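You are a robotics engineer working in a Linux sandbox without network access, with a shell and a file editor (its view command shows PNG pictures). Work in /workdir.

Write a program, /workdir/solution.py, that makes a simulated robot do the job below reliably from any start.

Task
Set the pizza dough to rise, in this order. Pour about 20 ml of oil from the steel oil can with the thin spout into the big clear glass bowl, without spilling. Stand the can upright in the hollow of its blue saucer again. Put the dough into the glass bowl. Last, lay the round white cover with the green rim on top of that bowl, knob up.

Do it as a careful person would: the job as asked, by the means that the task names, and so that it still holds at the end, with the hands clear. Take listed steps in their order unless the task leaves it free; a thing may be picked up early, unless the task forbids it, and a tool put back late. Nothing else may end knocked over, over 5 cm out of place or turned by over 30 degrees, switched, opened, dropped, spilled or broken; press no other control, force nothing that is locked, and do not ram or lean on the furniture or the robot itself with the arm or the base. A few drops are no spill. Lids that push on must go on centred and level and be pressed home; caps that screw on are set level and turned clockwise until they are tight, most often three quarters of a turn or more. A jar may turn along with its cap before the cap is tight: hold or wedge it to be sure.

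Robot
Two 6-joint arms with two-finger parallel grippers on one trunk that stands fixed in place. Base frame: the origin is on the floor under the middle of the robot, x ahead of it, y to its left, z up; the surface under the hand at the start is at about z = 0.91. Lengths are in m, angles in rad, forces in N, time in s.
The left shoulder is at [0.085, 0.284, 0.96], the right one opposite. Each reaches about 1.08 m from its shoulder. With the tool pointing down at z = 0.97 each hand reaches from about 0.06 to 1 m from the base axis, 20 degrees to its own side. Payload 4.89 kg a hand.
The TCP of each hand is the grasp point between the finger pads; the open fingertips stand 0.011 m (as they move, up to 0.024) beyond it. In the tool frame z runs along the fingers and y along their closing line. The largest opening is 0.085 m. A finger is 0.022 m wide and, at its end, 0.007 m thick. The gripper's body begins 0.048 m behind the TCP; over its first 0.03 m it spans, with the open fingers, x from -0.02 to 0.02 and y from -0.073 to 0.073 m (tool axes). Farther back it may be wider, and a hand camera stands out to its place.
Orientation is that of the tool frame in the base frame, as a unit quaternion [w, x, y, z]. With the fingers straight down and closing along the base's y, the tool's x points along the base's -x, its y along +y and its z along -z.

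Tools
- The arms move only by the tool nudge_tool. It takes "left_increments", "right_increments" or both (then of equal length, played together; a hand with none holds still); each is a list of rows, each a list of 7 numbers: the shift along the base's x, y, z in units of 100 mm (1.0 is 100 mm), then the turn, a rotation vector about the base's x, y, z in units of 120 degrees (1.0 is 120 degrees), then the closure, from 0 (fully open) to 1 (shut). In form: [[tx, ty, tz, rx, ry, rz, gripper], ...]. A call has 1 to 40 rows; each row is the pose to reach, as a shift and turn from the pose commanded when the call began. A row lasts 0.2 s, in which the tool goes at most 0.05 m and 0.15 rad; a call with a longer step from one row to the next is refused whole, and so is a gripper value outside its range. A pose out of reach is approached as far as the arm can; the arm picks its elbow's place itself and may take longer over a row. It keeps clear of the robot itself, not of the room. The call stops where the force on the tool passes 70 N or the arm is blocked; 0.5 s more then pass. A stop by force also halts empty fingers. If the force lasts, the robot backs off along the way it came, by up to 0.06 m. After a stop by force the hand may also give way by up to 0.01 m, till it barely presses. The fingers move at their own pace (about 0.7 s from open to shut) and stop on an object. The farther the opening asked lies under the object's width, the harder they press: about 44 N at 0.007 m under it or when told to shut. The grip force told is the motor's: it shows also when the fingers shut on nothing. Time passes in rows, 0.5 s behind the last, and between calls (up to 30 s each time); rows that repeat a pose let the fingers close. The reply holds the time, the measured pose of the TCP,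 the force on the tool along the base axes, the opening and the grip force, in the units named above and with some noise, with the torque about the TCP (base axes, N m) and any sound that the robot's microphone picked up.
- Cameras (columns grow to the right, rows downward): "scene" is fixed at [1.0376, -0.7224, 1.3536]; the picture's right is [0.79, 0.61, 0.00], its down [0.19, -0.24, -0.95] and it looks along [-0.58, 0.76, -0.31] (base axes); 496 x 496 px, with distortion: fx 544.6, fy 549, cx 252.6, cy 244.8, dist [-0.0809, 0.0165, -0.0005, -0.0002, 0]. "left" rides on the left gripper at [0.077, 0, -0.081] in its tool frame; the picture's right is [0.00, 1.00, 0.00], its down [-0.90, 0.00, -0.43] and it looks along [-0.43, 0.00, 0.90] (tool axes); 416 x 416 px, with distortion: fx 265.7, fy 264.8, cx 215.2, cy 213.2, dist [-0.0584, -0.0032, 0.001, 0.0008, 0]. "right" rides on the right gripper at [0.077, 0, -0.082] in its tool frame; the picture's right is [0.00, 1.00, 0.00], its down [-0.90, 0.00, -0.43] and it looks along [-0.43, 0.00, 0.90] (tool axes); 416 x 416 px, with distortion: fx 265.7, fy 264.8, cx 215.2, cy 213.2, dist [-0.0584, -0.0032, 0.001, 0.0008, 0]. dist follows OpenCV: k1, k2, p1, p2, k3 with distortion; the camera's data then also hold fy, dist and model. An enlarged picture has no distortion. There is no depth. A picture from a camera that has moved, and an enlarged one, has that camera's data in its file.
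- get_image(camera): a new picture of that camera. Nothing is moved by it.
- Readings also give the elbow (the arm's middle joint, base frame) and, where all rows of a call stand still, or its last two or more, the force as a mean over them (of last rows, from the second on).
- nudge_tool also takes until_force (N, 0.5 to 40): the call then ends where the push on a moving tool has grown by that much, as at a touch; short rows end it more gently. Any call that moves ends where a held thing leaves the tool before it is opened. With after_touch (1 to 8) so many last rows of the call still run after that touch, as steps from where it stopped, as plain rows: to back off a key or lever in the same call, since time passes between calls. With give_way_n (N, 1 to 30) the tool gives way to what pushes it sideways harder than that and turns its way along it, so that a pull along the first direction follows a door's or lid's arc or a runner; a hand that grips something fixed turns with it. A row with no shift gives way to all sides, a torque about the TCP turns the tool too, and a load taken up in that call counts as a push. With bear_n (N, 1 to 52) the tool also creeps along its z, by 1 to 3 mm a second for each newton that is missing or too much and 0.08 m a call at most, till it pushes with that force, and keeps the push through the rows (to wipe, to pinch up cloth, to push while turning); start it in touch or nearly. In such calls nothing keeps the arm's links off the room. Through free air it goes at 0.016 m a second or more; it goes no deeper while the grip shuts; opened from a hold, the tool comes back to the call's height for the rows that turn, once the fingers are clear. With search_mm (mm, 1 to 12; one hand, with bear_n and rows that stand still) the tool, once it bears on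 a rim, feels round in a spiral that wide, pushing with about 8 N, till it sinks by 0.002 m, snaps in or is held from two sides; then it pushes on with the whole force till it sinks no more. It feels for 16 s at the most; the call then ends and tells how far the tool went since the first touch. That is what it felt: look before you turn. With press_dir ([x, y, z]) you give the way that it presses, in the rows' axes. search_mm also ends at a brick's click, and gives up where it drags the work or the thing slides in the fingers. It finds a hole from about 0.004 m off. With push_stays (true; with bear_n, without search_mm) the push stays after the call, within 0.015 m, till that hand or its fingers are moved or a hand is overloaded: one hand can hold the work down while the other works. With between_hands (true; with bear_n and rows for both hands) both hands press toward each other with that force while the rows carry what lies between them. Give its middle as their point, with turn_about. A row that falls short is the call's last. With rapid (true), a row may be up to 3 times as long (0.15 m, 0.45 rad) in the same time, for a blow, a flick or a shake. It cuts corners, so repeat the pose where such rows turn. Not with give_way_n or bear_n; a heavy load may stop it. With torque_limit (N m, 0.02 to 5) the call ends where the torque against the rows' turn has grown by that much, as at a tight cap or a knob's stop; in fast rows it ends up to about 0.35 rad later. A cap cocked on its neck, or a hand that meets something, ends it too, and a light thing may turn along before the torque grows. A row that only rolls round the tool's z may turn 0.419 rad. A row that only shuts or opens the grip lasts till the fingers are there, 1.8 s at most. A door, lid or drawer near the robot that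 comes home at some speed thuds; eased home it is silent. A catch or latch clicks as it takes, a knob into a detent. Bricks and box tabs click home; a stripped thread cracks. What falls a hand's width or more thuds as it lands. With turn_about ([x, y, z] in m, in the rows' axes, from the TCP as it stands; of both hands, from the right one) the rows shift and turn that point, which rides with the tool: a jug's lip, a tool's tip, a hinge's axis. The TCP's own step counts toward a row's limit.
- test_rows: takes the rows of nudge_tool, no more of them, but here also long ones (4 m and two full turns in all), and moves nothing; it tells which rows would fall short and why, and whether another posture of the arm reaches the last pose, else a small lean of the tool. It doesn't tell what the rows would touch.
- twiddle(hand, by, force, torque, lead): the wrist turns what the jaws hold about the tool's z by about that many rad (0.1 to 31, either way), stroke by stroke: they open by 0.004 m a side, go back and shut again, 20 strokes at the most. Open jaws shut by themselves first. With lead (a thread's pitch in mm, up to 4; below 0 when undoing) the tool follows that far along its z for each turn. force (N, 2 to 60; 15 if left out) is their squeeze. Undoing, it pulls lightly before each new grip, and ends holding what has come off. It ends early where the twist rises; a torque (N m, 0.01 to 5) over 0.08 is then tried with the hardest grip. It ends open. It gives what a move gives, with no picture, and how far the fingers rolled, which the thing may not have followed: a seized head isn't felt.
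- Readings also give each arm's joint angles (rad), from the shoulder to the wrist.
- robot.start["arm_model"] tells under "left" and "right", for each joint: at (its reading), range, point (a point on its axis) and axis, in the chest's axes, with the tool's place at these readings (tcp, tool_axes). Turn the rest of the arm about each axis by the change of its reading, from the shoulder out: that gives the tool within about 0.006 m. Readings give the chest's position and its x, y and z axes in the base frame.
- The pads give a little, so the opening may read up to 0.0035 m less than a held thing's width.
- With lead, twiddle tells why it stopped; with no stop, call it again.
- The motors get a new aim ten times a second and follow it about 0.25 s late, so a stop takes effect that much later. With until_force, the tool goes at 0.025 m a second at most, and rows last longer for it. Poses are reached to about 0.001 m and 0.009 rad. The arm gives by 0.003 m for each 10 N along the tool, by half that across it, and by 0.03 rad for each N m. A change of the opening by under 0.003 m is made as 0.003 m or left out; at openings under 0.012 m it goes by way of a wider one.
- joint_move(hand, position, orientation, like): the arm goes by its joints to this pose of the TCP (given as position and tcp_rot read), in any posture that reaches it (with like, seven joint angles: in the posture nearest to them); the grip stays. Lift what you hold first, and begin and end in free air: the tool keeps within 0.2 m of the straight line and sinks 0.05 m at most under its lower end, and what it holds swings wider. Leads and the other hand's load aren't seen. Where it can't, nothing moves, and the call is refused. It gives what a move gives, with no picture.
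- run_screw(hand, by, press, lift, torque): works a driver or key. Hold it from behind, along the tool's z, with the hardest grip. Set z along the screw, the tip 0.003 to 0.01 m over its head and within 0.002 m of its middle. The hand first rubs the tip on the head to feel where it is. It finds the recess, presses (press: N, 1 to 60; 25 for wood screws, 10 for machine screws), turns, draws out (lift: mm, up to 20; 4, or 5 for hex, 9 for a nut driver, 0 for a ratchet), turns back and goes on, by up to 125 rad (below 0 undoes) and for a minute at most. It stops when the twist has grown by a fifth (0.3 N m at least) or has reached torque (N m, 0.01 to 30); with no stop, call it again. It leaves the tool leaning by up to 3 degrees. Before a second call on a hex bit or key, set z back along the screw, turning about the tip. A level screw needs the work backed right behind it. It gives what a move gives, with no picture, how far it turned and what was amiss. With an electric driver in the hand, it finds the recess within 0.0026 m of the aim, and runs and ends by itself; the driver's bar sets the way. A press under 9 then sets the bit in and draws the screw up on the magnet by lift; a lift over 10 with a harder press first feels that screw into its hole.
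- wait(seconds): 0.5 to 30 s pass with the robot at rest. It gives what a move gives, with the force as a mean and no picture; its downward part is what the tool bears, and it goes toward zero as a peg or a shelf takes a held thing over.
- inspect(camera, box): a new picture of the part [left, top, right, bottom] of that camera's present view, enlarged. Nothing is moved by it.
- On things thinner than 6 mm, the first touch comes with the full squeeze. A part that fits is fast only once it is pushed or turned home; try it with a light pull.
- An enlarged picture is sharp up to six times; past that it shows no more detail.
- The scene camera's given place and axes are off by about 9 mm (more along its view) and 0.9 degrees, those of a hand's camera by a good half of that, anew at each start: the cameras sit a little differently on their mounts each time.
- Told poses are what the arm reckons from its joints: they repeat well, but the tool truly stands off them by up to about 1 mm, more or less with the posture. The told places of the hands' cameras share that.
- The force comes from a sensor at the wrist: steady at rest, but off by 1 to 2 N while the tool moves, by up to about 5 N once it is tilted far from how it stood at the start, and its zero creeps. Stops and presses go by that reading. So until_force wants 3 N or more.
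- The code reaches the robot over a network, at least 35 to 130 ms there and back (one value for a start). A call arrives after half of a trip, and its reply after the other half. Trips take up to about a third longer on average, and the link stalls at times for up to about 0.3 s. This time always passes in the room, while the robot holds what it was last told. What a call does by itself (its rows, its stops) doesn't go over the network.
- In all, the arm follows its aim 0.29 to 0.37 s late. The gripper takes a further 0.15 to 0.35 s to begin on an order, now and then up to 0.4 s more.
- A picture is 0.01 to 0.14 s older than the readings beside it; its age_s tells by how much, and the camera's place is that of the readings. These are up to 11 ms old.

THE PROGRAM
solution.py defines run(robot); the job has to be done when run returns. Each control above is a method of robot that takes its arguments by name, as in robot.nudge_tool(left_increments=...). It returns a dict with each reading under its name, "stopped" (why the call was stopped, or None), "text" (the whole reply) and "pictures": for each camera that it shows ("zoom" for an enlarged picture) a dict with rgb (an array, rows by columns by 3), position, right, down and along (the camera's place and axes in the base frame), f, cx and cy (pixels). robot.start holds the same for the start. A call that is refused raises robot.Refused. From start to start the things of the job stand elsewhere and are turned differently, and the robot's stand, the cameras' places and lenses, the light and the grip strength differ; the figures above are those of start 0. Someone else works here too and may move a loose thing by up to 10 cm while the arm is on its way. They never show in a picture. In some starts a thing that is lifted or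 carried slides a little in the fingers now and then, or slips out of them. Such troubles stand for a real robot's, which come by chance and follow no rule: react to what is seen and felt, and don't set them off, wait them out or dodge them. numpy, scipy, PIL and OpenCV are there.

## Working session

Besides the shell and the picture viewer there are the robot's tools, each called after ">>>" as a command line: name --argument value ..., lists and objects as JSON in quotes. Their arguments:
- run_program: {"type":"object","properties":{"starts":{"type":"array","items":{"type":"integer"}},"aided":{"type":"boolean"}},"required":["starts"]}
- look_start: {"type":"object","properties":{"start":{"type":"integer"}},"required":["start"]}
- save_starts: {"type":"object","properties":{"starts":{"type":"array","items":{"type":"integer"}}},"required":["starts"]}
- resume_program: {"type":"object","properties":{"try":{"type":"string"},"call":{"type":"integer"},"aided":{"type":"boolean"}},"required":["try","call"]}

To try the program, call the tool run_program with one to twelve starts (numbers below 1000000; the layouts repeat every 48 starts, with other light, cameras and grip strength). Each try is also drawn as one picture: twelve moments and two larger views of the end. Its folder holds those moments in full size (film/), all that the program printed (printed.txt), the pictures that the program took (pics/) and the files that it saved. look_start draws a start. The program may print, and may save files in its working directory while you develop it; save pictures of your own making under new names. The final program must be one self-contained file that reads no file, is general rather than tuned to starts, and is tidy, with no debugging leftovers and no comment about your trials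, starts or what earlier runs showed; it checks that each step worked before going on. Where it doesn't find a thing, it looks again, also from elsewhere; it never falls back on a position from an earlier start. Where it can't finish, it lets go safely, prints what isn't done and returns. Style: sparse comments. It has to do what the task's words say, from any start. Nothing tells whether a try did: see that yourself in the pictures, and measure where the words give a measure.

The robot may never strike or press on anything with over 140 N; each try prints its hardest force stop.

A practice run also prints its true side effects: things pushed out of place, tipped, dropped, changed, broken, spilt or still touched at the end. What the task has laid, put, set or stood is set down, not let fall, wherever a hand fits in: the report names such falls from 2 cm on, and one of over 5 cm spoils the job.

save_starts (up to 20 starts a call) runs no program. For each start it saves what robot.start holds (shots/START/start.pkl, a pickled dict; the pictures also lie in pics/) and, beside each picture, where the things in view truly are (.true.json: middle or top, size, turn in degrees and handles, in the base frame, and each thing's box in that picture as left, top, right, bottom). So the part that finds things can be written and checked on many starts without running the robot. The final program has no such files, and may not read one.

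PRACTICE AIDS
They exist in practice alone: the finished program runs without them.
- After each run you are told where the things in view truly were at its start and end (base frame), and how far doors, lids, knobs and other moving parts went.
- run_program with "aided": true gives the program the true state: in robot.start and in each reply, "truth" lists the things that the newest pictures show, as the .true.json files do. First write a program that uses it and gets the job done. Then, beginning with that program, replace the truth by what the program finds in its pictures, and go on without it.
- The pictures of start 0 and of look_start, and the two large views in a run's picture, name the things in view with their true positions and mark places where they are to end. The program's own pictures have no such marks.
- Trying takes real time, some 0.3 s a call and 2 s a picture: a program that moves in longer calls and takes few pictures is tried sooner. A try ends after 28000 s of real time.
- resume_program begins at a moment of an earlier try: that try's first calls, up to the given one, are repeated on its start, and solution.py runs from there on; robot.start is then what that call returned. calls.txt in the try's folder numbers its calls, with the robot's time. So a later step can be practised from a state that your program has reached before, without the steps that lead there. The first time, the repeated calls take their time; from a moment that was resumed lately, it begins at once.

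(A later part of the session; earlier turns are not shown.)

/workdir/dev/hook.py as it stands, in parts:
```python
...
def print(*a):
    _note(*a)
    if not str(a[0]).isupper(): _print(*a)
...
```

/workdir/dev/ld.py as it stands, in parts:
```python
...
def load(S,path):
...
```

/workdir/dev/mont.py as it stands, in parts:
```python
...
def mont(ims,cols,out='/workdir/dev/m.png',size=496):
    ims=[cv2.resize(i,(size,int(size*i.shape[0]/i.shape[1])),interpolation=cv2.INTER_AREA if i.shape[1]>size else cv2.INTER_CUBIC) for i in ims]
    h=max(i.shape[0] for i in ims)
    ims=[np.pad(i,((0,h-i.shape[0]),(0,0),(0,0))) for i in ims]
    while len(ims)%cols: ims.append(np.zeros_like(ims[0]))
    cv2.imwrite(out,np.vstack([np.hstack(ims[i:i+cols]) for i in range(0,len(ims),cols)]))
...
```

```bash
cd /workdir; cat dev/p3.py; cat dev/p4.py; cat dev/hook.py; cat dev/build.sh; cat dev/ld.py
```

```text
# ---------------------------------------------------------------- arms

class Failed(Exception):
    """A step that can't be finished."""


class Slipped(Failed):
    """The thing is not, or no longer, in the hand."""


class Arms:
    """Moves along paths of poses, grips, and takes corrected pictures."""

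    def __init__(self, robot):
        self.robot, self.state = robot, robot.start
        self.aim = {hand: self.measured(hand) for hand in HANDS}
        self.closure = dict.fromkeys(HANDS, 0.0)
        self.mounts = {hand: np.zeros(6) for hand in HANDS}
        self.cameras = {}
        for hand in HANDS:
            view, (position, axes) = View(hand, robot.start["pictures"][hand]), self.aim[hand]
            self.cameras[hand] = (view.eye - position) @ axes, axes.T @ view.axes

    def measured(self, hand):
        w, x, y, z = self.state[hand + "_tcp_rot"]
        return np.array(self.state[hand + "_position"]), Rotation.from_quat([x, y, z, w]).as_matrix()

    def opening(self, hand):
        return self.state[hand + "_grip_width"]

    def lift_force(self, hand):
        return self.state.get(hand + "_mean force", self.state[hand + "_ft_force"])[2]

    def view(self, hand, picture):
        return View(hand, picture, self.mounts[hand], finger_boxes(*self.measured(hand), self.opening(hand)))

    def look(self, hand):
        return self.view(hand, self.robot.get_image(camera=hand)["pictures"][hand])

    def zoom(self, view, point, radius):
        """An enlarged picture of the space round point, from where view was taken."""
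        size = view.rgb.shape[0]
        half = np.clip(radius / view.pixel(point), size / 12, size / 2)
        u, v = np.clip(view.project(point), half, size - half)
        box = [int(u - half), int(v - half), int(u + half), int(v + half)]
        return self.view(view.camera, self.robot.inspect(camera=view.camera, box=box)["pictures"]["zoom"])

    def steps(self, hand, path, step, swing):
        poses = [self.aim[hand]]
        for position, axes in path:
            start, start_axes = poses[-1]
            vector = Rotation.from_matrix(axes @ start_axes.T).as_rotvec()
            count = int(max(np.linalg.norm(position - start) / step, np.linalg.norm(vector) / swing)) + 1
            poses += [(start + (position - start) * t, turn(vector * t) @ start_axes)
                      for t in np.arange(1, count + 1) / count]
        return poses

    def move(self, left=(), right=(), step=0.04, swing=0.14, rest=1, touch=None):
        """Follows the paths. With touch it ends at that force, and tells whether it did."""
        poses = {hand: self.steps(hand, path, step, swing) for hand, path in zip(HANDS, (left, right)) if path}
        count = max(map(len, poses.values())) + rest
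        for first in range(1, count, 40):
            order = {} if touch is None else {"until_force": touch}
            ends = {}
            for hand, path in poses.items():
                start, start_axes = self.aim[hand]
                part = [path[min(k, len(path) - 1)] for k in range(first, min(first + 40, count))]
                order[hand + "_increments"] = [
                    np.r_[(position - start) * 10, Rotation.from_matrix(axes @ start_axes.T).as_rotvec() / (120 * DEG),
                          self.closure[hand]].tolist() for position, axes in part]
                ends[hand] = part[-1]
            self.state = self.robot.nudge_tool(**order)
            stopped = self.state["stopped"]
            short = [hand for hand in poses if self.off_aim(hand, *ends[hand])]
            self.aim.update({hand: self.measured(hand) if stopped or short else ends[hand] for hand in poses})
            if stopped and "left the tool" in stopped:
                raise Slipped(stopped)
            if stopped and touch and "blocked" not in stopped:
                return True
            if stopped or short:
                raise Failed(stopped or f"the {short[0]} hand fell short of its aim")
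        return False

    def off_aim(self, hand, position, axes):
        reached, reached_axes = self.measured(hand)
        give = 0.012 + 0.0005 * np.linalg.norm(self.state[hand + "_ft_force"])
        return (np.linalg.norm(reached - position) > give
                or Rotation.from_matrix(axes @ reached_axes.T).magnitude() > 0.1)

    def shift(self, hand, vector, **how):
        position, axes = self.aim[hand]
        return self.move(**{hand: [(position + vector, axes)]}, **how)

    def grip(self, hand, opening):
        self.closure[hand] = 1 - opening / OPEN
        self.shift(hand, 0 * Z)
        return self.opening(hand)

    def viewpoint(self, hand, target, bearing, offset, height):
        """A pose within easy reach that shows the target, from as near that bearing as may be."""
        camera, camera_axes = self.cameras[hand]
        poses = []
        for change in sorted(np.arange(-75, 76, 15) * DEG, key=abs):
            out = heading(bearing + change)
            tilt = np.arctan2(offset, height) + 8 * DEG  # keeps the target clear of the fingers
            along, down = -np.sin(tilt) * out - np.cos(tilt) * Z, -np.cos(tilt) * out + np.sin(tilt) * Z
            axes = Rotation.from_matrix(np.stack([np.cross(down, along), down, along], 1) @ camera_axes.T).as_matrix()
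            poses.append((target + offset * out + height * Z - axes @ camera, axes))
        return min(poses, key=lambda pose: strain(hand, *pose))


def strain(hand, position, axes):
    """Above 0 where a pose overstretches the arm or swings its shoulder out against the counter."""
    side = 1 if hand == "left" else -1
    wrist = position - 0.242 * axes[:, 2] - ARM_BASE[hand]
    swing = azimuth(wrist) + side * np.arcsin(0.127 / max(np.hypot(*wrist[:2]), 0.127))
    normal = heading(swing + np.pi / 2)
    stretch = np.linalg.norm(wrist - normal * (wrist @ normal) - 0.1 * unit(np.cross(axes[:, 2], normal)))
    return max(0.0, side * swing - 0.27, 5 * (stretch - 0.78), 5 * (0.2 - stretch))


# ---------------------------------------------------------------- the job

def overhead(x, y, yaw):
    return np.array([x, y, TABLE + 0.39]), turn(yaw * DEG * Z) @ DOWN


SURVEY = [(overhead(0.48, 0.26, 75), overhead(0.48, -0.12, -75)),
          (overhead(0.64, 0.38, -85), overhead(0.62, -0.20, 85))]
SEARCH = [(overhead(0.62, 0.18, 0), overhead(0.62, -0.20, 0)),
          (overhead(0.42, 0.36, 30), overhead(0.42, -0.10, 0)),
          (overhead(0.66, 0.44, 20), overhead(0.60, -0.42, -20))]
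PARK = {"left": overhead(0.5, 0.35, 0), "right": overhead(0.5, -0.35, 0)}


class Job:
    """The left hand takes the can and the cover, the right the dough; the free hand's camera watches."""

    def __init__(self, robot):
        self.arms = Arms(robot)
        self.bowl = self.saucer = self.cover = self.dough = self.can = None
        self.oil = 0.0
        self.dry_bowl = None

    def survey(self):
        arms = self.arms
        views = [arms.view(hand, arms.state["pictures"][hand]) for hand in HANDS]
        for k, (left, right) in enumerate(SURVEY + SEARCH):
            arms.move([left], [right], rest=2)
            views += [arms.look(hand) for hand in HANDS]
            if k + 1 < len(SURVEY):
                continue
            arms.mounts, agreeing = calibrate(views)
            (self.bowl, bowl), (self.saucer, saucer), (self.cover, cover) = (
                find_round(views, rings) for rings in (BOWL, SAUCER, COVER))
            self.dough = find_dough(views, avoid=[(self.cover, COVER_R + 0.01)])
            if agreeing > 200 and bowl > 0.17 and saucer > 0.14 and cover > 0.25 and self.dough:
                return
        raise Failed("not all things were found")

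    def relocate(self, hand, rings, near, least, viewpoint, z=TABLE):
        """Looks for a round thing from where the hand is, then from other sides."""
        for change in (0, 25, -25):
            if change:
                bearing, offset, height = viewpoint
                self.arms.move(**{hand: [self.arms.viewpoint(hand, at(near, z), bearing + change * DEG, offset, height + 0.03)]}, rest=2)
            view = self.arms.look(hand)
            rough, _ = find_round([view], rings, near, z=z)
            close = self.arms.zoom(view, rough + rings[0][0] * Z, rings[0][1] + 0.04)
            place, score = find_round([close], rings, rough, 0.02, z)
            if score > least:
                return place
        raise Failed("a thing is no longer to be seen")

    # ---- oil

    def can_approach(self, foot, axes):
        """Poses from over the can in to the grip: the fingers pass inside the spout and the handle."""
        outward = foot - ARM_BASE["left"]
        side = axes[:, 1] * np.sign(axes[:, 1] @ outward)

        def poses(skew):
            ahead = azimuth(side) + skew * DEG
            return [(foot + height * Z - back * heading(ahead), turn(ahead * Z) @ turn((pitch - 90) * DEG * Y) @ DOWN)
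                    for back, height, pitch in ((0.11, 0.29, 78), (0.095, 0.2, 58), (0.072, 0.14, 45),
                                                (0.032, 0.12, 30), (0.003, 0.115, 30))]
        return min((poses(skew) for skew in (0, 4, 8, 12)), key=lambda path: max(strain("left", *pose) for pose in path))

    def see_can(self, near, yaw=None):
        view = self.arms.look("left")
        fit = CanFit([view])
        turns = (0.0, np.pi) if yaw is None else (yaw, 24 * DEG)
        found = fit.standing(near, *turns)
        if found[2] < 0.27:
            saucer, _ = find_round([view], SAUCER, near)
            found = fit.standing(at(saucer, SAUCER_FLOOR))
        return found[:2] if found[2] > 0.27 else None

    def take_can(self):
        arms = self.arms
        foot = at(self.saucer, SAUCER_FLOOR) if self.can is None else self.can[0]
        for change in (0, 30, -30, 0, 50):
            bearing = azimuth(ARM_BASE["left"] - foot) + change * DEG
            arms.closure["left"] = 1 - 0.079 / OPEN
            arms.move([arms.viewpoint("left", foot + 0.09 * Z, bearing, 0.19, 0.3)], [PARK["right"]], rest=2)
            can = self.see_can(foot)
            if can is None:
                continue
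            foot, path = can[0], self.can_approach(*can)
            arms.move(path[:3], step=0.03, rest=2)
            can = self.see_can(foot, azimuth(can[1][:, 0]))
            if can is not None and apart(can[0], foot) < 0.012:
                self.can, path = can, self.can_approach(*can)
                arms.move(path[2:], step=0.012, swing=0.08)
                if 0.054 < arms.grip("left", 0) < 0.068:
                    position, axes = arms.aim["left"]
                    self.can_in_hand = (can[0] - position) @ axes, axes.T @ can[1]
                    return
                arms.grip("left", 0.079)
                arms.move(path[3:1:-1], step=0.012, swing=0.08, rest=0)
            arms.move(path[1::-1], step=0.03, rest=0)
        raise Failed("the oil can could not be taken")

    def holding_can(self, point, place, axes):
        """The left hand's pose that brings this point of the can to place, with the can's axes so."""
        foot, can_axes = self.can_in_hand
        hand_axes = axes @ can_axes.T
        return place - axes @ point - hand_axes @ foot, hand_axes

    def check_can(self):
        """Measures anew how the can sits in the hand."""
        arms = self.arms
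        if arms.opening("left") < 0.05:
            raise Slipped("the can left the hand")
        position, axes = arms.measured("left")
        foot, can_axes = position + axes @ self.can_in_hand[0], axes @ self.can_in_hand[1]
        views = [arms.look("left"), arms.zoom(arms.look("right"), foot + 0.11 * can_axes[:, 2], 0.14)]
        foot, can_axes, score = CanFit(views).held(foot, can_axes, position)
        if score > 0.18:
            self.can_in_hand = (foot - position) @ axes, axes.T @ can_axes

    def pour_pose(self, spout, tilt):
        cos, sin = np.cos(tilt * DEG), np.sin(tilt * DEG)
        tip = at(self.bowl, RIM_Z + 0.025 + max(0.163 * cos - 0.028 * sin, 0.125 * cos - 0.01 * sin, 0.015))
        return self.holding_can(SPOUT[-1, :2] @ [X, Z], tip - 0.03 * heading(spout),
                                turn(spout * Z) @ turn(tilt * DEG * Y))

    def pour(self):
        arms = self.arms
        side = np.sign(self.can_in_hand[1][1, 0])
        arms.shift("left", 0.03 * Z, step=0.008, rest=0)
        arms.shift("left", 0.11 * Z, step=0.02, rest=0)
        for _ in range(4):
            ahead = azimuth(self.bowl - ARM_BASE["left"]) + 10 * DEG
            spout = min((ahead + (side * 90 + change) * DEG for change in (0, 15, -15, 30, -30)),
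                        key=lambda s: max(strain("left", *self.pour_pose(s, tilt)) for tilt in (0, 45, 90)))
            watch = -130 * DEG, 0.2, 0.42
            arms.move([self.pour_pose(spout, 0)], [arms.viewpoint("right", self.bowl, *watch)], step=0.025, swing=0.1, rest=2)
            aimed, self.bowl = self.bowl, self.relocate("right", BOWL, self.bowl, 0.19, watch)
            if apart(aimed, self.bowl) < 0.015:
                break
        else:
            raise Failed("the bowl doesn't stay in place")
        self.check_can()
        wide = arms.look("right")

        def tip_to(start, end, **how):
            tilts = np.linspace(start, end, int(abs(end - start) / 7) + 2)[1:]
            arms.move([self.pour_pose(spout, tilt) for tilt in tilts], **how)
            return end

        def bowl_view():
            return arms.zoom(wide, at(self.bowl, BOWL_FLOOR), 0.11)

        tilt = tip_to(0, 15)
        self.dry_bowl = self.dry_bowl or bowl_view()
        history = []
        try:
            for _ in range(80):
                self.oil = puddle_volume(self.dry_bowl, bowl_view(), self.bowl)
                history = history[-2:] + [(arms.state["clock"], self.oil)]
                flow = (self.oil - history[0][1]) / max(arms.state["clock"] - history[0][0], 0.5)
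                print("POUR", arms.state["clock"], tilt, round(self.oil, 1), round(flow, 2), arms.state.get("left_mean force"))  # DEV
                if self.oil + 1.0 * flow >= OIL_ML or (tilt >= 95 and flow < 0.05):
                    break
                more = 5 if self.oil < 0.2 else 2 if flow < 1.0 else 0
                tilt = tip_to(tilt, min(tilt + more, 95), rest=0)
        finally:
            tilt = tip_to(tilt, max(tilt - 25, 0), rest=6)
            self.oil = puddle_volume(self.dry_bowl, bowl_view(), self.bowl)
            print("OIL", arms.state["clock"], self.oil)  # DEV
            tip_to(tilt, 0)
        self.oil = puddle_volume(self.dry_bowl, bowl_view(), self.bowl)
        print(f"Poured about {self.oil:.0f} ml of oil.")

    def return_can(self):
        arms = self.arms
        upright = self.can[1]
        watch = -100 * DEG, 0.33, 0.42
        for height in (0.135, 0.05, 0.05, 0.05):
            aimed = self.saucer
            arms.move([self.holding_can(0 * Z, at(aimed, SAUCER_FLOOR + height), upright)], step=0.025, swing=0.1)
            arms.move(right=[arms.viewpoint("right", aimed, *watch)], rest=2)
            self.saucer = self.relocate("right", SAUCER, aimed, 0.2, watch)
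            if height < 0.1 and apart(aimed, self.saucer) < 0.01:
                break
        self.check_can()
        arms.move([self.holding_can(0 * Z, at(self.saucer, SAUCER_FLOOR + height), upright) for height in (0.035, 0.01)], step=0.008, swing=0.05)
        if not arms.shift("left", -0.025 * Z, step=0.0015, touch=4):
            raise Failed("the can met no saucer")
        arms.grip("left", 0.079)
        position, axes = arms.aim["left"]
        path = self.can_approach(at(self.saucer, SAUCER_FLOOR), upright)
        arms.move([(position - 0.028 * unit(at(axes[:, 2], 0)), axes), path[2]], step=0.012, swing=0.08, rest=0)
        arms.move(path[1::-1], step=0.03, rest=2)
        can = self.see_can(at(self.saucer, SAUCER_FLOOR))
        if can is None or apart(can[0], self.saucer) > 0.008:
            raise Failed("the can doesn't stand in its saucer")

    # ---- dough

    def see_dough(self):
        return find_dough([self.arms.look("right")], self.dough[0], [(self.cover, COVER_R + 0.01)])

    def take_dough(self):
        arms = self.arms
        watch = arms.viewpoint("left", self.bowl, 80 * DEG, 0.33, 0.46)
        for _ in range(6):
            middle, length, _ = self.dough
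            axes = turn((length % np.pi) * Z) @ DOWN
            arms.move([watch], [(at(middle, TABLE + 0.2), axes)], rest=2)
            self.dough = self.see_dough() or self.dough
            if apart(middle, self.dough[0]) > 0.015:
                continue
            middle, length, _ = self.dough
            axes = turn((length % np.pi) * Z) @ DOWN
            arms.move(right=[(at(middle, TABLE + 0.075), axes)], step=0.025, rest=2)
            self.see_dough()
            empty = arms.lift_force("right")
            arms.move(right=[(at(middle, TABLE + 0.02), axes)], step=0.006)
            arms.grip("right", 0)
            arms.shift("right", 0.025 * Z, step=0.004)
            arms.shift("right", 0.06 * Z, step=0.01, rest=2)
            print("DOUGH", arms.opening("right"), arms.lift_force("right") - empty)  # DEV
            if arms.lift_force("right") < empty - 4:
                return empty
            arms.grip("right", OPEN)
        raise Failed("the dough could not be taken")

    def place_dough(self):
        arms = self.arms
        empty = self.take_dough()
        position, axes = arms.aim["right"]
        carry = RIM_Z + 0.125
        arms.move(right=[(at(position, carry), axes), (at(self.bowl, carry), axes)], step=0.03)
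        self.bowl, _ = find_round([arms.look(hand) for hand in HANDS], BOWL, self.bowl)
        arms.move(right=[(at(self.bowl, carry), axes), (at(self.bowl, BOWL_FLOOR + 0.1), axes)], step=0.02, rest=0)
        arms.shift("right", -0.06 * Z, step=0.004, touch=7)
        arms.grip("right", 0.06)
        arms.shift("right", 0.08 * Z, step=0.012, rest=0)
        arms.closure["right"] = 0.0
        arms.move(right=[arms.viewpoint("right", self.bowl, -100 * DEG, 0.1, 0.4)], rest=2)
        found = find_dough([arms.look("right")], self.bowl, [(self.cover, COVER_R + 0.01)], BOWL_FLOOR + 0.035)
        if not found or apart(found[0], self.bowl) > 0.05:
            raise Failed("the dough isn't in the bowl")

    # ---- cover

    def knob_grip(self, cover):
        """The hand leans, camera upward, as far as it must to keep its shoulder off the counter."""
        poses = [(cover + (KNOB_H + 0.001) * Z, turn(-75 * DEG * Z) @ turn(lean * DEG * Y) @ DOWN)
                 for lean in range(25, 56, 5)]
        return min(poses, key=lambda pose: strain("left", *pose))

    def take_cover(self):
        arms = self.arms
        for _ in range(6):
            arms.closure["left"] = 0.0
            for height in (0.24, 0.07):
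                aimed, (position, axes) = self.cover, self.knob_grip(self.cover)
                arms.move([(position + height * Z, axes)], [PARK["right"]], rest=2)
                place, score = find_round([arms.look("left")], COVER, aimed)
                if score > 0.25:
                    self.cover = place
                if score < 0.25 or apart(aimed, place) > 0.015:
                    break
            else:
                position, axes = self.knob_grip(self.cover)[0], axes
                arms.move([(position + 0.04 * Z, axes), (position, axes)], step=0.012)
                if 0.015 < arms.grip("left", 0) < 0.045:
                    return
                arms.grip("left", OPEN)
        raise Failed("the cover could not be taken")

    def place_cover(self):
        arms = self.arms
        self.take_cover()
        position, axes = arms.aim["left"]
        carry = RIM_Z + KNOB_H + 0.05
        start = at(position + 0.04 * X, carry)
        arms.move([(position + 0.01 * Z, axes), (position + 0.03 * (X + Z), axes), (start, axes)], step=0.015, rest=0)
        end = at(self.bowl, carry)
        path = []
        for t in np.linspace(0, 1, 9)[1:]:
            point = start + t * (end - start)
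            away = at(point - self.saucer, 0)
            point = point + unit(away) * max(0, min(0.27, apart(end, self.saucer)) - np.linalg.norm(away))
            path.append((point, turn(-t * 95 * DEG * Z) @ axes))
        watch = -90 * DEG, 0.36, 0.4
        arms.move(path, [arms.viewpoint("right", self.bowl, *watch)], step=0.03, swing=0.11, rest=2)
        self.bowl = self.relocate("right", BOWL, self.bowl, 0.15, watch)
        axes = path[-1][1]
        arms.move([(at(self.bowl, carry), axes), (at(self.bowl, RIM_Z + KNOB_H + 0.012), axes)], step=0.015)
        if not arms.shift("left", -0.035 * Z, step=0.0015, touch=4):
            raise Failed("the cover met no rim")
        arms.grip("left", OPEN)
        arms.shift("left", 0.12 * Z, step=0.02, rest=2)
        place, score = find_round([arms.look(hand) for hand in HANDS], COVER, self.bowl, z=RIM_Z - 0.003)
        if score < 0.25 or apart(place, self.bowl) > 0.012:
            raise Failed("the cover doesn't lie on the bowl")


def run(robot):
    job = Job(robot)
    try:
        for step in (job.survey, job.take_can, job.pour, job.return_can, job.place_dough, job.place_cover):
            step()
    except (Failed, robot.Refused) as error:
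        print("Not done:", step.__name__, error)


# ---- development logging
import pickle as _pk, time as _t, traceback as _tb
_run = run
_notes = []
def _fmt(x):
    if isinstance(x, np.ndarray):
        if x.shape == (3, 3): return 'yaw %.1f tilt %.1f' % (azimuth(x[:, 0]) / DEG, np.arccos(min(1, x[2, 2])) / DEG)
        return str(np.round(x, 4).tolist())
    if isinstance(x, (tuple, list)): return ' '.join(map(_fmt, x))
    if isinstance(x, (float, np.floating)): return '%.3f' % x
    return str(x)[:200]
class _Rec:
    def __init__(s, robot):
        s.r = robot; s.log = [('start', {}, robot.start)]; s.start = robot.start; s.Refused = robot.Refused; s.clock = 0; s.t0 = _t.time()
    def __getattr__(s, n):
        f = getattr(s.r, n)
        def g(**k):
            o = f(**k); s.log.append((n, k, o)); s.clock = o.get('clock', s.clock)
            if o['stopped']: _note('STOP', o['stopped'])
            return o
        return g
_rec = None; _depth = [0]
def _note(*a):
    _notes.append('%d %.1f (%d) ' % (len(_rec.log) - 1, _rec.clock, _t.time() - _rec.t0) + ' '.join(map(_fmt, a)))
def _wrap(f, name):
    def g(*a, **k):
        _depth[0] += 1
        try: r = f(*a, **k)
        finally: _depth[0] -= 1
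        if not _depth[0]:
            tag = [n for n in ('BOWL', 'SAUCER', 'COVER') if len(a) > 1 and a[1] is globals()[n]]
            _note(name, *tag, r)
        return r
    return g
for _n in ('find_round', 'find_dough', 'cover_pose'):
    if _n in globals(): globals()[_n] = _wrap(globals()[_n], _n)
for _n in ('standing', 'held'): setattr(CanFit, _n, _wrap(getattr(CanFit, _n), _n))
_print = print
def print(*a):
    _note(*a)
    if not str(a[0]).isupper(): _print(*a)
def run(robot):
    global _rec
    _rec = _Rec(robot)
    try: _run(_rec)
    except Exception: _print(_tb.format_exc()[-700:])
    finally:
        _note('END'); _pk.dump(_rec.log, open('log.pkl', 'wb')); open('notes.txt', 'w').write('\n'.join(_notes) + '\n')
#!/bin/bash
cd /workdir
cat dev/p1.py dev/p2.py dev/p3.py dev/p4.py > dev/pp.py
if [ "$1" = final ]; then grep -v '# DEV$' dev/pp.py > solution.py; else cat dev/pp.py dev/hook.py $2 > solution.py; fi
python3 -c "import ast;ast.parse(open('solution.py').read())"; date
import pickle,glob,time,sys
sys.path.insert(0,'/workdir/dev')
from mont import mont,lab
import numpy as np
def load(S,path):
    L=pickle.load(open(glob.glob(f'/workdir/runs/{path}/log.pkl')[0],'rb'))
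    views=[];T={};last=None
    for i,(n,k,o) in enumerate(L):
        if 'clock' in o: last=o
        T=dict(T); T.update({t['name']:t for t in o.get('truth',[])})
        for c,p in o['pictures'].items():
            c=k.get('camera',c)
            f=()
            if c!='scene':
                q=last[c+'_tcp_rot']; f=S.finger_boxes(np.array(last[c+'_position']),S.Rotation.from_quat([*q[1:],q[0]]).as_matrix(),last[c+'_grip_width'])
            v=S.View(c,p,fingers=f); v.T=T; v.call=i; v.last=last; v.zoom=n=='inspect'; views.append(v)
    return views,T,L
import cv2
def draw(S,v,base,axes):
    im=cv2.resize(v.rgb.astype(np.uint8)[...,::-1],None,fx=2,fy=2,interpolation=cv2.INTER_CUBIC)
    p,t,seen=S.can_outline((v.eye-base)@axes)
    for u in v.project(p[seen]@axes.T+base): cv2.circle(im,tuple(int(round(x*2+0.5)) for x in u),2,(0,255,0),-1)
    return im
```

```bash
cd /workdir; cat runs/009_start4/notes.txt | cut -c1-170; ls runs/009_start4 runs/009_start4/pics | head -80
```

```text
6 8.4 (16) find_round BOWL [0.707, -0.054, 0.91] 0.294
6 8.4 (17) find_round SAUCER [0.615, 0.228, 0.91] 0.343
6 8.4 (18) find_round COVER [0.305, 0.363, 0.91] 0.538
6 8.4 (18) find_dough [0.5185, -0.3186, 0.935] 1.575 0.019
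8 16.2 (25) standing [0.615, 0.2286, 0.914] yaw -114.0 tilt 0.0 0.407
10 19.6 (30) standing [0.6156, 0.228, 0.914] yaw -112.0 tilt 0.0 0.341
16 31.4 (48) find_round BOWL [0.709, -0.053, 0.91] 0.311
17 31.4 (49) find_round BOWL [0.709, -0.052, 0.91] 0.342
20 31.4 (52) held [0.7572, 0.044, 1.0442] yaw -118.3 tilt 1.5 0.191
24 34.1 (58) POUR 34.100 15 0.000 0.000 None
26 35.2 (61) POUR 35.200 20 0.000 0.000 None
28 36.4 (65) POUR 36.400 25 0.000 0.000 None
30 37.4 (68) POUR 37.400 30 0.000 0.000 None
32 38.4 (70) POUR 38.400 35 0.000 0.000 None
34 39.6 (73) POUR 39.600 40 0.000 0.000 None
36 40.6 (76) POUR 40.600 45 0.000 0.000 None
38 41.6 (78) POUR 41.600 50 0.000 0.000 None
40 42.7 (82) POUR 42.700 55 0.000 0.000 None
42 43.7 (85) POUR 43.700 60 1.400 0.650 None
44 44.8 (91) POUR 44.800 62 2.100 0.990 None
46 45.8 (96) POUR 45.800 64 3.600 1.060 None
48 46.8 (102) POUR 46.800 64 7.000 2.440 0.100 2.250 -2.090
50 47.8 (108) POUR 47.800 64 9.100 2.770 0.100 2.260 -2.090
52 48.9 (113) POUR 48.900 64 10.800 1.820 0.090 2.300 -2.030
54 49.9 (120) POUR 49.900 64 12.700 1.690 0.090 2.300 -2.060
56 50.9 (126) POUR 50.900 64 14.600 1.920 0.100 2.320 -1.990
58 52.0 (133) POUR 52.000 64 16.500 1.840 0.100 2.290 -1.960
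60 53.0 (139) POUR 53.000 64 18.300 1.750 0.120 2.290 -1.960
62 55.8 (151) OIL 55.800 0.000
64 58.1 (156) Poured about 0 ml of oil.
67 63.3 (166) find_round SAUCER [0.614, 0.227, 0.91] 0.463
68 63.3 (167) find_round SAUCER [0.613, 0.228, 0.91] 0.485
71 66.6 (173) find_round SAUCER [0.614, 0.23, 0.91] 0.301
72 66.6 (174) find_round SAUCER [0.613, 0.224, 0.91] 0.309
75 66.6 (177) held [0.6089, 0.2276, 0.9635] yaw -111.9 tilt 1.0 0.199
77 71.8 (184) STOP stopped in row 8 (left hand): the force on the tool changed by as much as was asked; the commanded pose now lies on the row's line, as far along as the
81 78.2 (193) standing [0.615, 0.2266, 0.914] yaw -112.0 tilt 0.0 0.426
83 81.7 (198) find_dough [0.5186, -0.3178, 0.935] 1.577 0.019
85 84.1 (201) find_dough [0.5177, -0.3161, 0.935] 1.596 0.018
89 94.2 (222) DOUGH 0.014 -7.290
92 98.3 (235) find_round BOWL [0.708, -0.052, 0.91] 0.273
94 103.0 (247) STOP stopped in row 7 (right hand): the force on the tool changed by as much as was asked; the commanded pose now lies on the row's line, as far along as t
98 109.4 (268) find_dough [0.7062, -0.0531, 0.953] 1.586 0.019
100 112.8 (274) find_round COVER [0.306, 0.362, 0.91] 0.740
102 115.2 (277) find_round COVER [0.307, 0.362, 0.91] 0.728
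105 122.1 (286) STOP stopped in row 6 (left hand): the held thing left the tool; the commanded pose is now the measured one
105 122.1 (286) Not done: place_cover stopped in row 6 (left hand): the held thing left the tool; the commanded pose is now the measured one
105 122.1 (286) END
runs/009_start4:
calls.txt
film
film.png
log.pkl
notes.txt
pics
printed.txt
solution.py

runs/009_start4/pics:
000_left.json
000_left.png
000_right.json
000_right.png
000_scene.json
000_scene.png
002_left.json
002_left.png
003_right.json
003_right.png
006_left.json
006_left.png
007_right.json
007_right.png
010_left.json
010_left.png
012_left.json
012_left.png
020_right.json
020_right.png
021_zoom.json
021_zoom.png
022_left.json
022_left.png
023_right.json
023_right.png
024_zoom.json
024_zoom.png
025_right.json
025_right.png
028_zoom.json
028_zoom.png
029_zoom.json
029_zoom.png
031_zoom.json
031_zoom.png
033_zoom.json
033_zoom.png
035_zoom.json
035_zoom.png
037_zoom.json
037_zoom.png
040_zoom.json
040_zoom.png
042_zoom.json
042_zoom.png
044_zoom.json
044_zoom.png
046_zoom.json
046_zoom.png
048_zoom.json
048_zoom.png
051_zoom.json
051_zoom.png
053_zoom.json
053_zoom.png
055_zoom.json
055_zoom.png
057_zoom.json
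057_zoom.png
059_zoom.json
059_zoom.png
062_zoom.json
062_zoom.png
064_zoom.json
064_zoom.png
066_zoom.json
066_zoom.png
068_zoom.json
```

View /workdir/runs/009_start4/film.png

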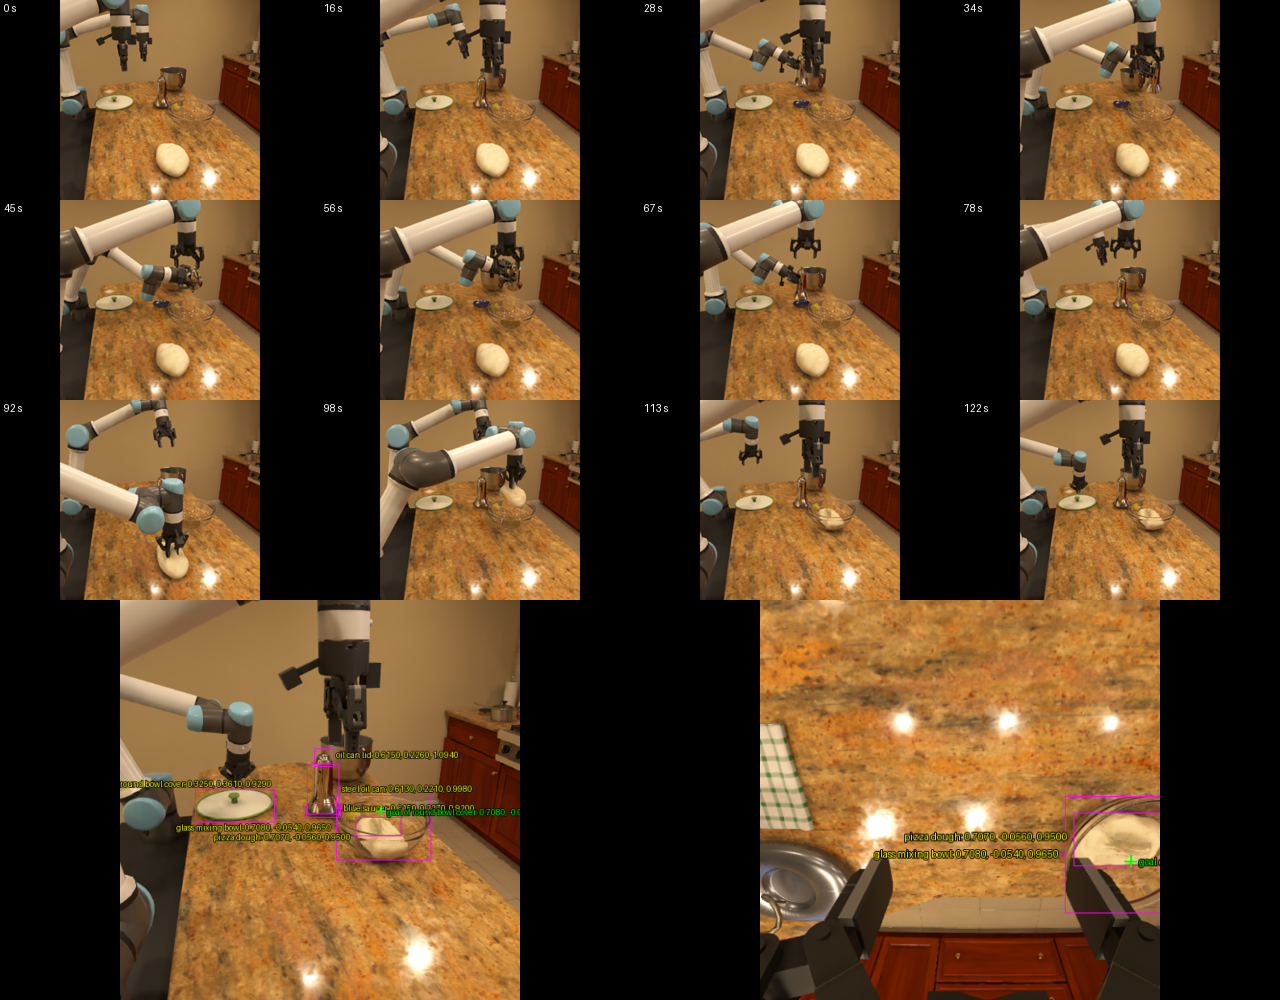

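```bash
cd /workdir; cat dev/mont.py; cat > dev/a.py <<'E'
import sys; sys.path.insert(0,'/workdir/dev')
import pp as S, ld, numpy as np, cv2
V,T,L=ld.load(S,'009_start4')
ims=[]
for v in V:
    if v.call in (23,42,52,60,62,64):
        ims.append(cv2.resize(v.rgb.astype(np.uint8)[...,::-1],(420,420)))
cv2.imwrite('dev/m.png',np.vstack([np.hstack(ims[:3]),np.hstack(ims[3:])]))
for i in range(101,106):
    n,k,o=L[i]
    print(i,n,{a:o.get(a) for a in ('clock','left_position','left_ft_force','left_wrist_torque','left_grip_width','left_finger_force')})
print(L[105][2]['text'][:900])
E
python3 dev/a.py
```

```text
import sys,cv2,numpy as np,glob
def mont(ims,cols,out='/workdir/dev/m.png',size=496):
    ims=[cv2.resize(i,(size,int(size*i.shape[0]/i.shape[1])),interpolation=cv2.INTER_AREA if i.shape[1]>size else cv2.INTER_CUBIC) for i in ims]
    h=max(i.shape[0] for i in ims)
    ims=[np.pad(i,((0,h-i.shape[0]),(0,0),(0,0))) for i in ims]
    while len(ims)%cols: ims.append(np.zeros_like(ims[0]))
    cv2.imwrite(out,np.vstack([np.hstack(ims[i:i+cols]) for i in range(0,len(ims),cols)]))
def lab(im,t):
    im=np.ascontiguousarray(im); cv2.putText(im,t,(3,14),0,0.5,(0,0,0),3); cv2.putText(im,t,(3,14),0,0.5,(255,255,255),1); return im
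if __name__=='__main__':
    cols=int(sys.argv[1]); size=int(sys.argv[2])
    mont([lab(cv2.imread(f),f.split('/')[-1]) for f in sys.argv[3:]],cols,size=size)
101 nudge_tool {'clock': 115.2, 'left_position': [0.305, 0.3611, 1.0196], 'left_ft_force': [0.3, 0.7, -0.7], 'left_wrist_torque': [-0.04, 0.03, 0.02], 'left_grip_width': 0.0851, 'left_finger_force': 0.2}
102 get_image {'clock': None, 'left_position': None, 'left_ft_force': None, 'left_wrist_torque': None, 'left_grip_width': None, 'left_finger_force': None}
103 nudge_tool {'clock': 117.7, 'left_position': [0.3064, 0.3616, 0.9499], 'left_ft_force': [0.5, 1.0, -1.2], 'left_wrist_torque': [-0.07, 0.05, 0.03], 'left_grip_width': 0.0851, 'left_finger_force': 0.1}
104 nudge_tool {'clock': 120.5, 'left_position': [0.3063, 0.3616, 0.9501], 'left_ft_force': [0.4, 1.2, -1.4], 'left_wrist_torque': [-0.09, 0.01, 0.01], 'left_grip_width': 0.0385, 'left_finger_force': 35.7}
105 nudge_tool {'clock': 122.1, 'left_position': [0.3377, 0.3612, 0.9944], 'left_ft_force': [0.1, 0.7, -1.5], 'left_wrist_torque': [-0.01, 0.01, 0.0], 'left_grip_width': 0.0, 'left_finger_force': 29.0}
clock: 122.1
left_position: [0.3377, 0.3612, 0.9944]
left_tcp_rot: [-0.169, 0.593, 0.776, 0.13]
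left_ft_force: [0.1, 0.7, -1.5]
left_wrist_torque: [-0.01, 0.01, 0.0]
left_grip_width: 0.0
left_finger_force: 29.0
left_joint angles: [0.073, -0.375, 0.0, 2.272, 1.749, 1.977, -1.203]
left_elbow: [-0.0961, 0.4238, 1.3562]
right_position: [0.4996, -0.3498, 1.2995]
right_tcp_rot: [0.003, 0.0, 1.0, -0.001]
right_ft_force: [0.5, -0.3, 0.0]
right_wrist_torque: [0.05, 0.07, -0.01]
right_grip_width: 0.0851
right_finger_force: 0.1
right_joint angles: [-0.147, -0.084, 0.0, 1.241, 1.162, 1.571, -0.148]
right_elbow: [0.026, -0.4079, 1.383]
left joints allow a turn about the tool's z of: [1.745, -4.189]
chest position: [0.0001, 0.0, 0.9599]
chest axes: [[1.0, 0.0, -0.0001], [0.0, 1.0, 0.0], [0.0001, 0.0, 1.0]]
stopped in row 6 (left hand): the held thing left the tool; the commanded pose is now the measur
```

View /workdir/dev/m.png

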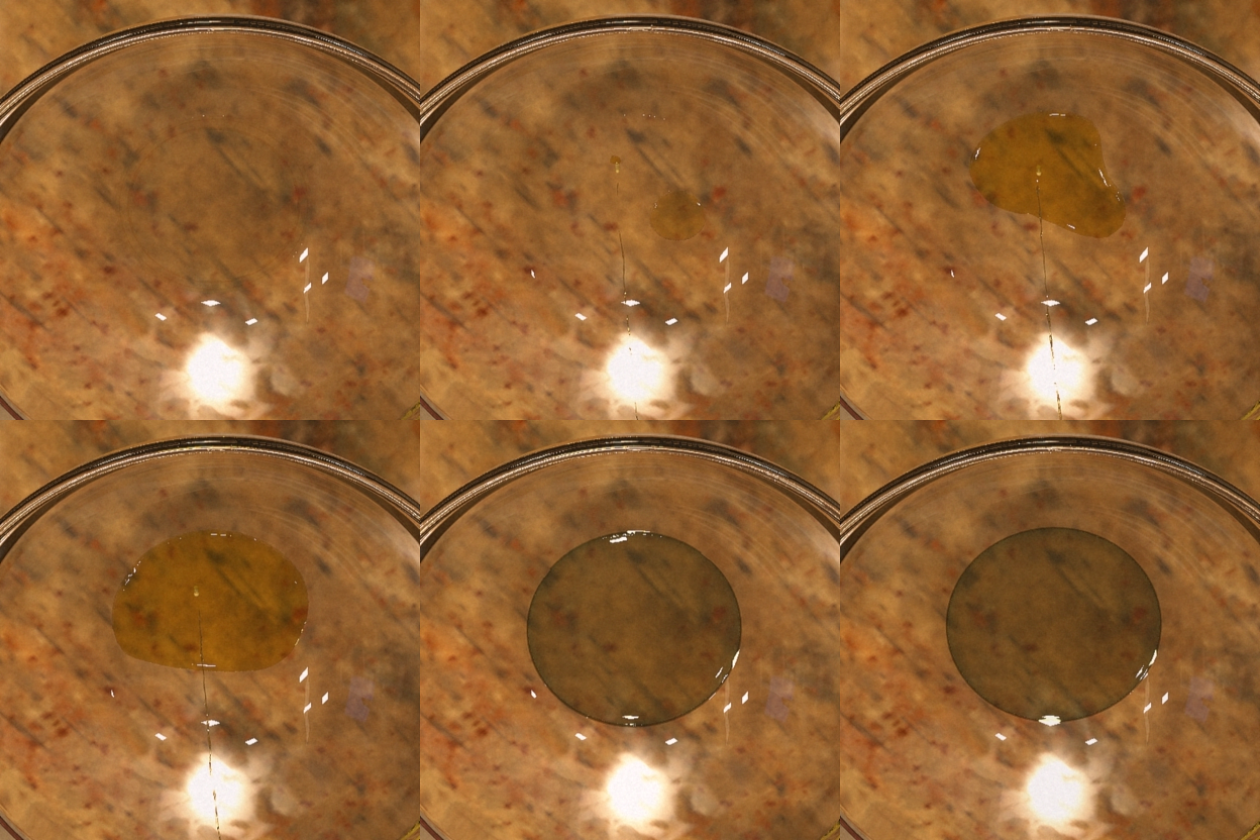

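```bash
cd /workdir; for s in 0 5 11; do echo == $s; grep -E "POUR|OIL|Poured" runs/009_start$s/notes.txt | grep -v " 0.000 0.000 None" | cut -c1-100; done; cat > dev/a.py <<'E'
import sys; sys.path.insert(0,'/workdir/dev')
import pp as S, ld, numpy as np, cv2
ims=[]
for s in (0,5,11):
    V,T,L=ld.load(S,f'009_start{s}')
    c=[int(l.split()[0]) for l in open(f'runs/009_start{s}/notes.txt') if 'POUR' in l or 'OIL' in l or 'Poured' in l]
    for v in V:
        if v.call in [c[-7]]+c[-3:]:
            ims.append(ld.lab(v.rgb.astype(np.uint8)[...,::-1],f'{s} {v.call}'))
ld.mont(ims,4,size=320)
for k,t in T.items(): print(t)
E
python3 dev/a.py
```

```text
== 0
44 41.2 (82) POUR 41.200 65 1.400 0.820 None
46 42.1 (86) POUR 42.100 67 2.400 1.420 None
48 43.0 (92) POUR 43.000 67 3.500 1.160 0.780 -2.130 -3.980
50 43.8 (97) POUR 43.800 67 4.600 1.300 0.780 -2.120 -3.990
52 44.7 (103) POUR 44.700 67 6.100 1.510 0.780 -2.150 -3.960
54 45.6 (109) POUR 45.600 67 7.600 1.650 0.780 -2.130 -3.940
56 46.4 (114) POUR 46.400 67 10.800 2.770 0.810 -2.100 -3.920
58 47.3 (119) POUR 47.300 67 13.300 3.350 0.800 -2.090 -3.920
60 48.2 (126) POUR 48.200 67 14.800 2.220 0.810 -2.070 -3.880
62 49.0 (132) POUR 49.000 67 15.900 1.550 0.810 -2.070 -3.870
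64 49.9 (138) POUR 49.900 67 17.300 1.480 0.840 -2.050 -3.860
66 50.8 (144) POUR 50.800 67 18.500 1.460 0.800 -2.000 -3.840
68 53.5 (155) OIL 53.500 20.686
70 55.8 (160) Poured about 21 ml of oil.
== 5
44 46.1 (93) POUR 46.100 65 2.100 0.980 None
46 47.2 (98) POUR 47.200 67 3.900 1.860 None
48 48.3 (105) POUR 48.300 67 7.100 2.280 1.760 0.420 -4.380
50 49.4 (112) POUR 49.400 67 10.500 2.980 1.720 0.430 -4.360
52 50.4 (117) POUR 50.400 67 12.600 2.650 1.710 0.450 -4.330
54 51.5 (123) POUR 51.500 67 14.600 1.990 1.740 0.480 -4.320
56 52.6 (130) POUR 52.600 67 16.800 1.880 1.760 0.470 -4.300
58 53.6 (138) POUR 53.600 67 18.900 2.060 1.710 0.480 -4.260
60 56.5 (151) OIL 56.500 21.408
62 59.0 (157) Poured about 22 ml of oil.
== 11
42 42.9 (85) POUR 42.900 60 0.900 0.440 None
44 43.9 (91) POUR 43.900 62 1.900 0.910 None
46 44.9 (96) POUR 44.900 64 3.600 1.320 None
48 45.9 (101) POUR 45.900 64 5.200 1.650 2.570 -0.860 -3.380
50 46.9 (107) POUR 46.900 64 6.900 1.660 2.590 -0.870 -3.340
52 47.9 (113) POUR 47.900 64 8.700 1.730 2.630 -0.880 -3.330
54 48.9 (118) POUR 48.900 64 10.400 1.760 2.590 -0.870 -3.330
56 49.9 (124) POUR 49.900 64 12.000 1.690 2.570 -0.850 -3.300
58 50.9 (130) POUR 50.900 64 13.500 1.550 2.620 -0.860 -3.300
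60 51.9 (137) POUR 51.900 64 15.800 1.860 2.610 -0.840 -3.280
62 52.9 (143) POUR 52.900 64 16.400 1.460 2.570 -0.840 -3.280
64 53.9 (150) POUR 53.900 64 18.400 1.330 2.600 -0.810 -3.230
66 55.0 (156) POUR 55.000 64 19.300 1.360 2.580 -0.790 -3.220
68 57.8 (165) OIL 57.800 21.327
70 60.0 (170) Poured about 22 ml of oil.
{'name': 'steel oil can', 'centre': [0.612, 0.222, 0.998], 'size': [0.151, 0.104, 0.169], 'yaw': -117.0, 'tilt': 0, 'foot_top_z': [0.914, 1.083]}
{'name': 'glass mixing bowl', 'centre': [0.381, -0.074, 0.965], 'size': [0.25, 0.25, 0.111], 'yaw': 169.0, 'tilt': 0, 'foot_top_z': [0.91, 1.021]}
{'name': 'saucer', 'top': [0.614, 0.228, 0.914], 'size': [0.068, 0.068], 'yaw': -90.0}
{'name': 'pizza dough', 'centre': [0.38, -0.074, 0.953], 'corners': [[0.425, -0.144, 0.947], [0.418, 0.008, 0.947], [0.346, 0.014, 0.953], [0.337, -0.145, 0.941]], 'top_z': 1.005}
{'name': 'round bowl cover', 'centre': [0.38, -0.073, 1.083], 'size': [0.281, 0.279, 0.041], 'yaw': 4.0, 'tilt': 4, 'foot_top_z': [1.052, 1.115]}
{'name': 'glass bowl rim', 'top': [0.381, -0.074, 1.02], 'size': [0.04, 0.04], 'yaw': 169.0}
{'name': 'oil can lid', 'centre': [0.615, 0.227, 1.094], 'handles': [[0.615, 0.227, 1.122]], 'moves': 'turns', 'axis': [-0.89, 0.45, 0.0], 'pivot': [0.63, 0.257, 1.083], 'now': -0.0, 'shut_open': [0.0, 105.0]}
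{'name': 'blue saucer', 'centre': [0.614, 0.228, 0.92], 'size': [0.119, 0.119, 0.02], 'yaw': -90.0, 'tilt': 0, 'foot_top_z': [0.91, 0.93]}
{'name': 'steel mixer bowl', 'centre': [0.789, 0.494, 0.994], 'size': [0.272, 0.216, 0.167], 'yaw': -82.0, 'tilt': 0, 'foot_top_z': [0.91, 1.077]}
{'name': 'silicone basting brush', 'centre': [0.74, 0.205, 0.916], 'size': [0.136, 0.041, 0.013], 'yaw': -131.0, 'tilt': 0, 'foot_top_z': [0.91, 0.923]}
{'name': 'brush bristles', 'centre': [0.683, 0.139, 0.916], 'moves': 'turns', 'axis': [0.76, -0.65, 0.0], 'pivot': [0.695, 0.153, 0.917], 'now': 1.7, 'shut_open': [-60.0, 60.0]}
{'name': 'island middle top drawer', 'centre': [0.427, -0.14, 0.752], 'handles': [[0.202, -0.14, 0.773]], 'moves': 'slides', 'axis': [-1.0, 0.0, 0.0], 'now': 0.0, 'shut_open': [0.0, 0.42]}
```

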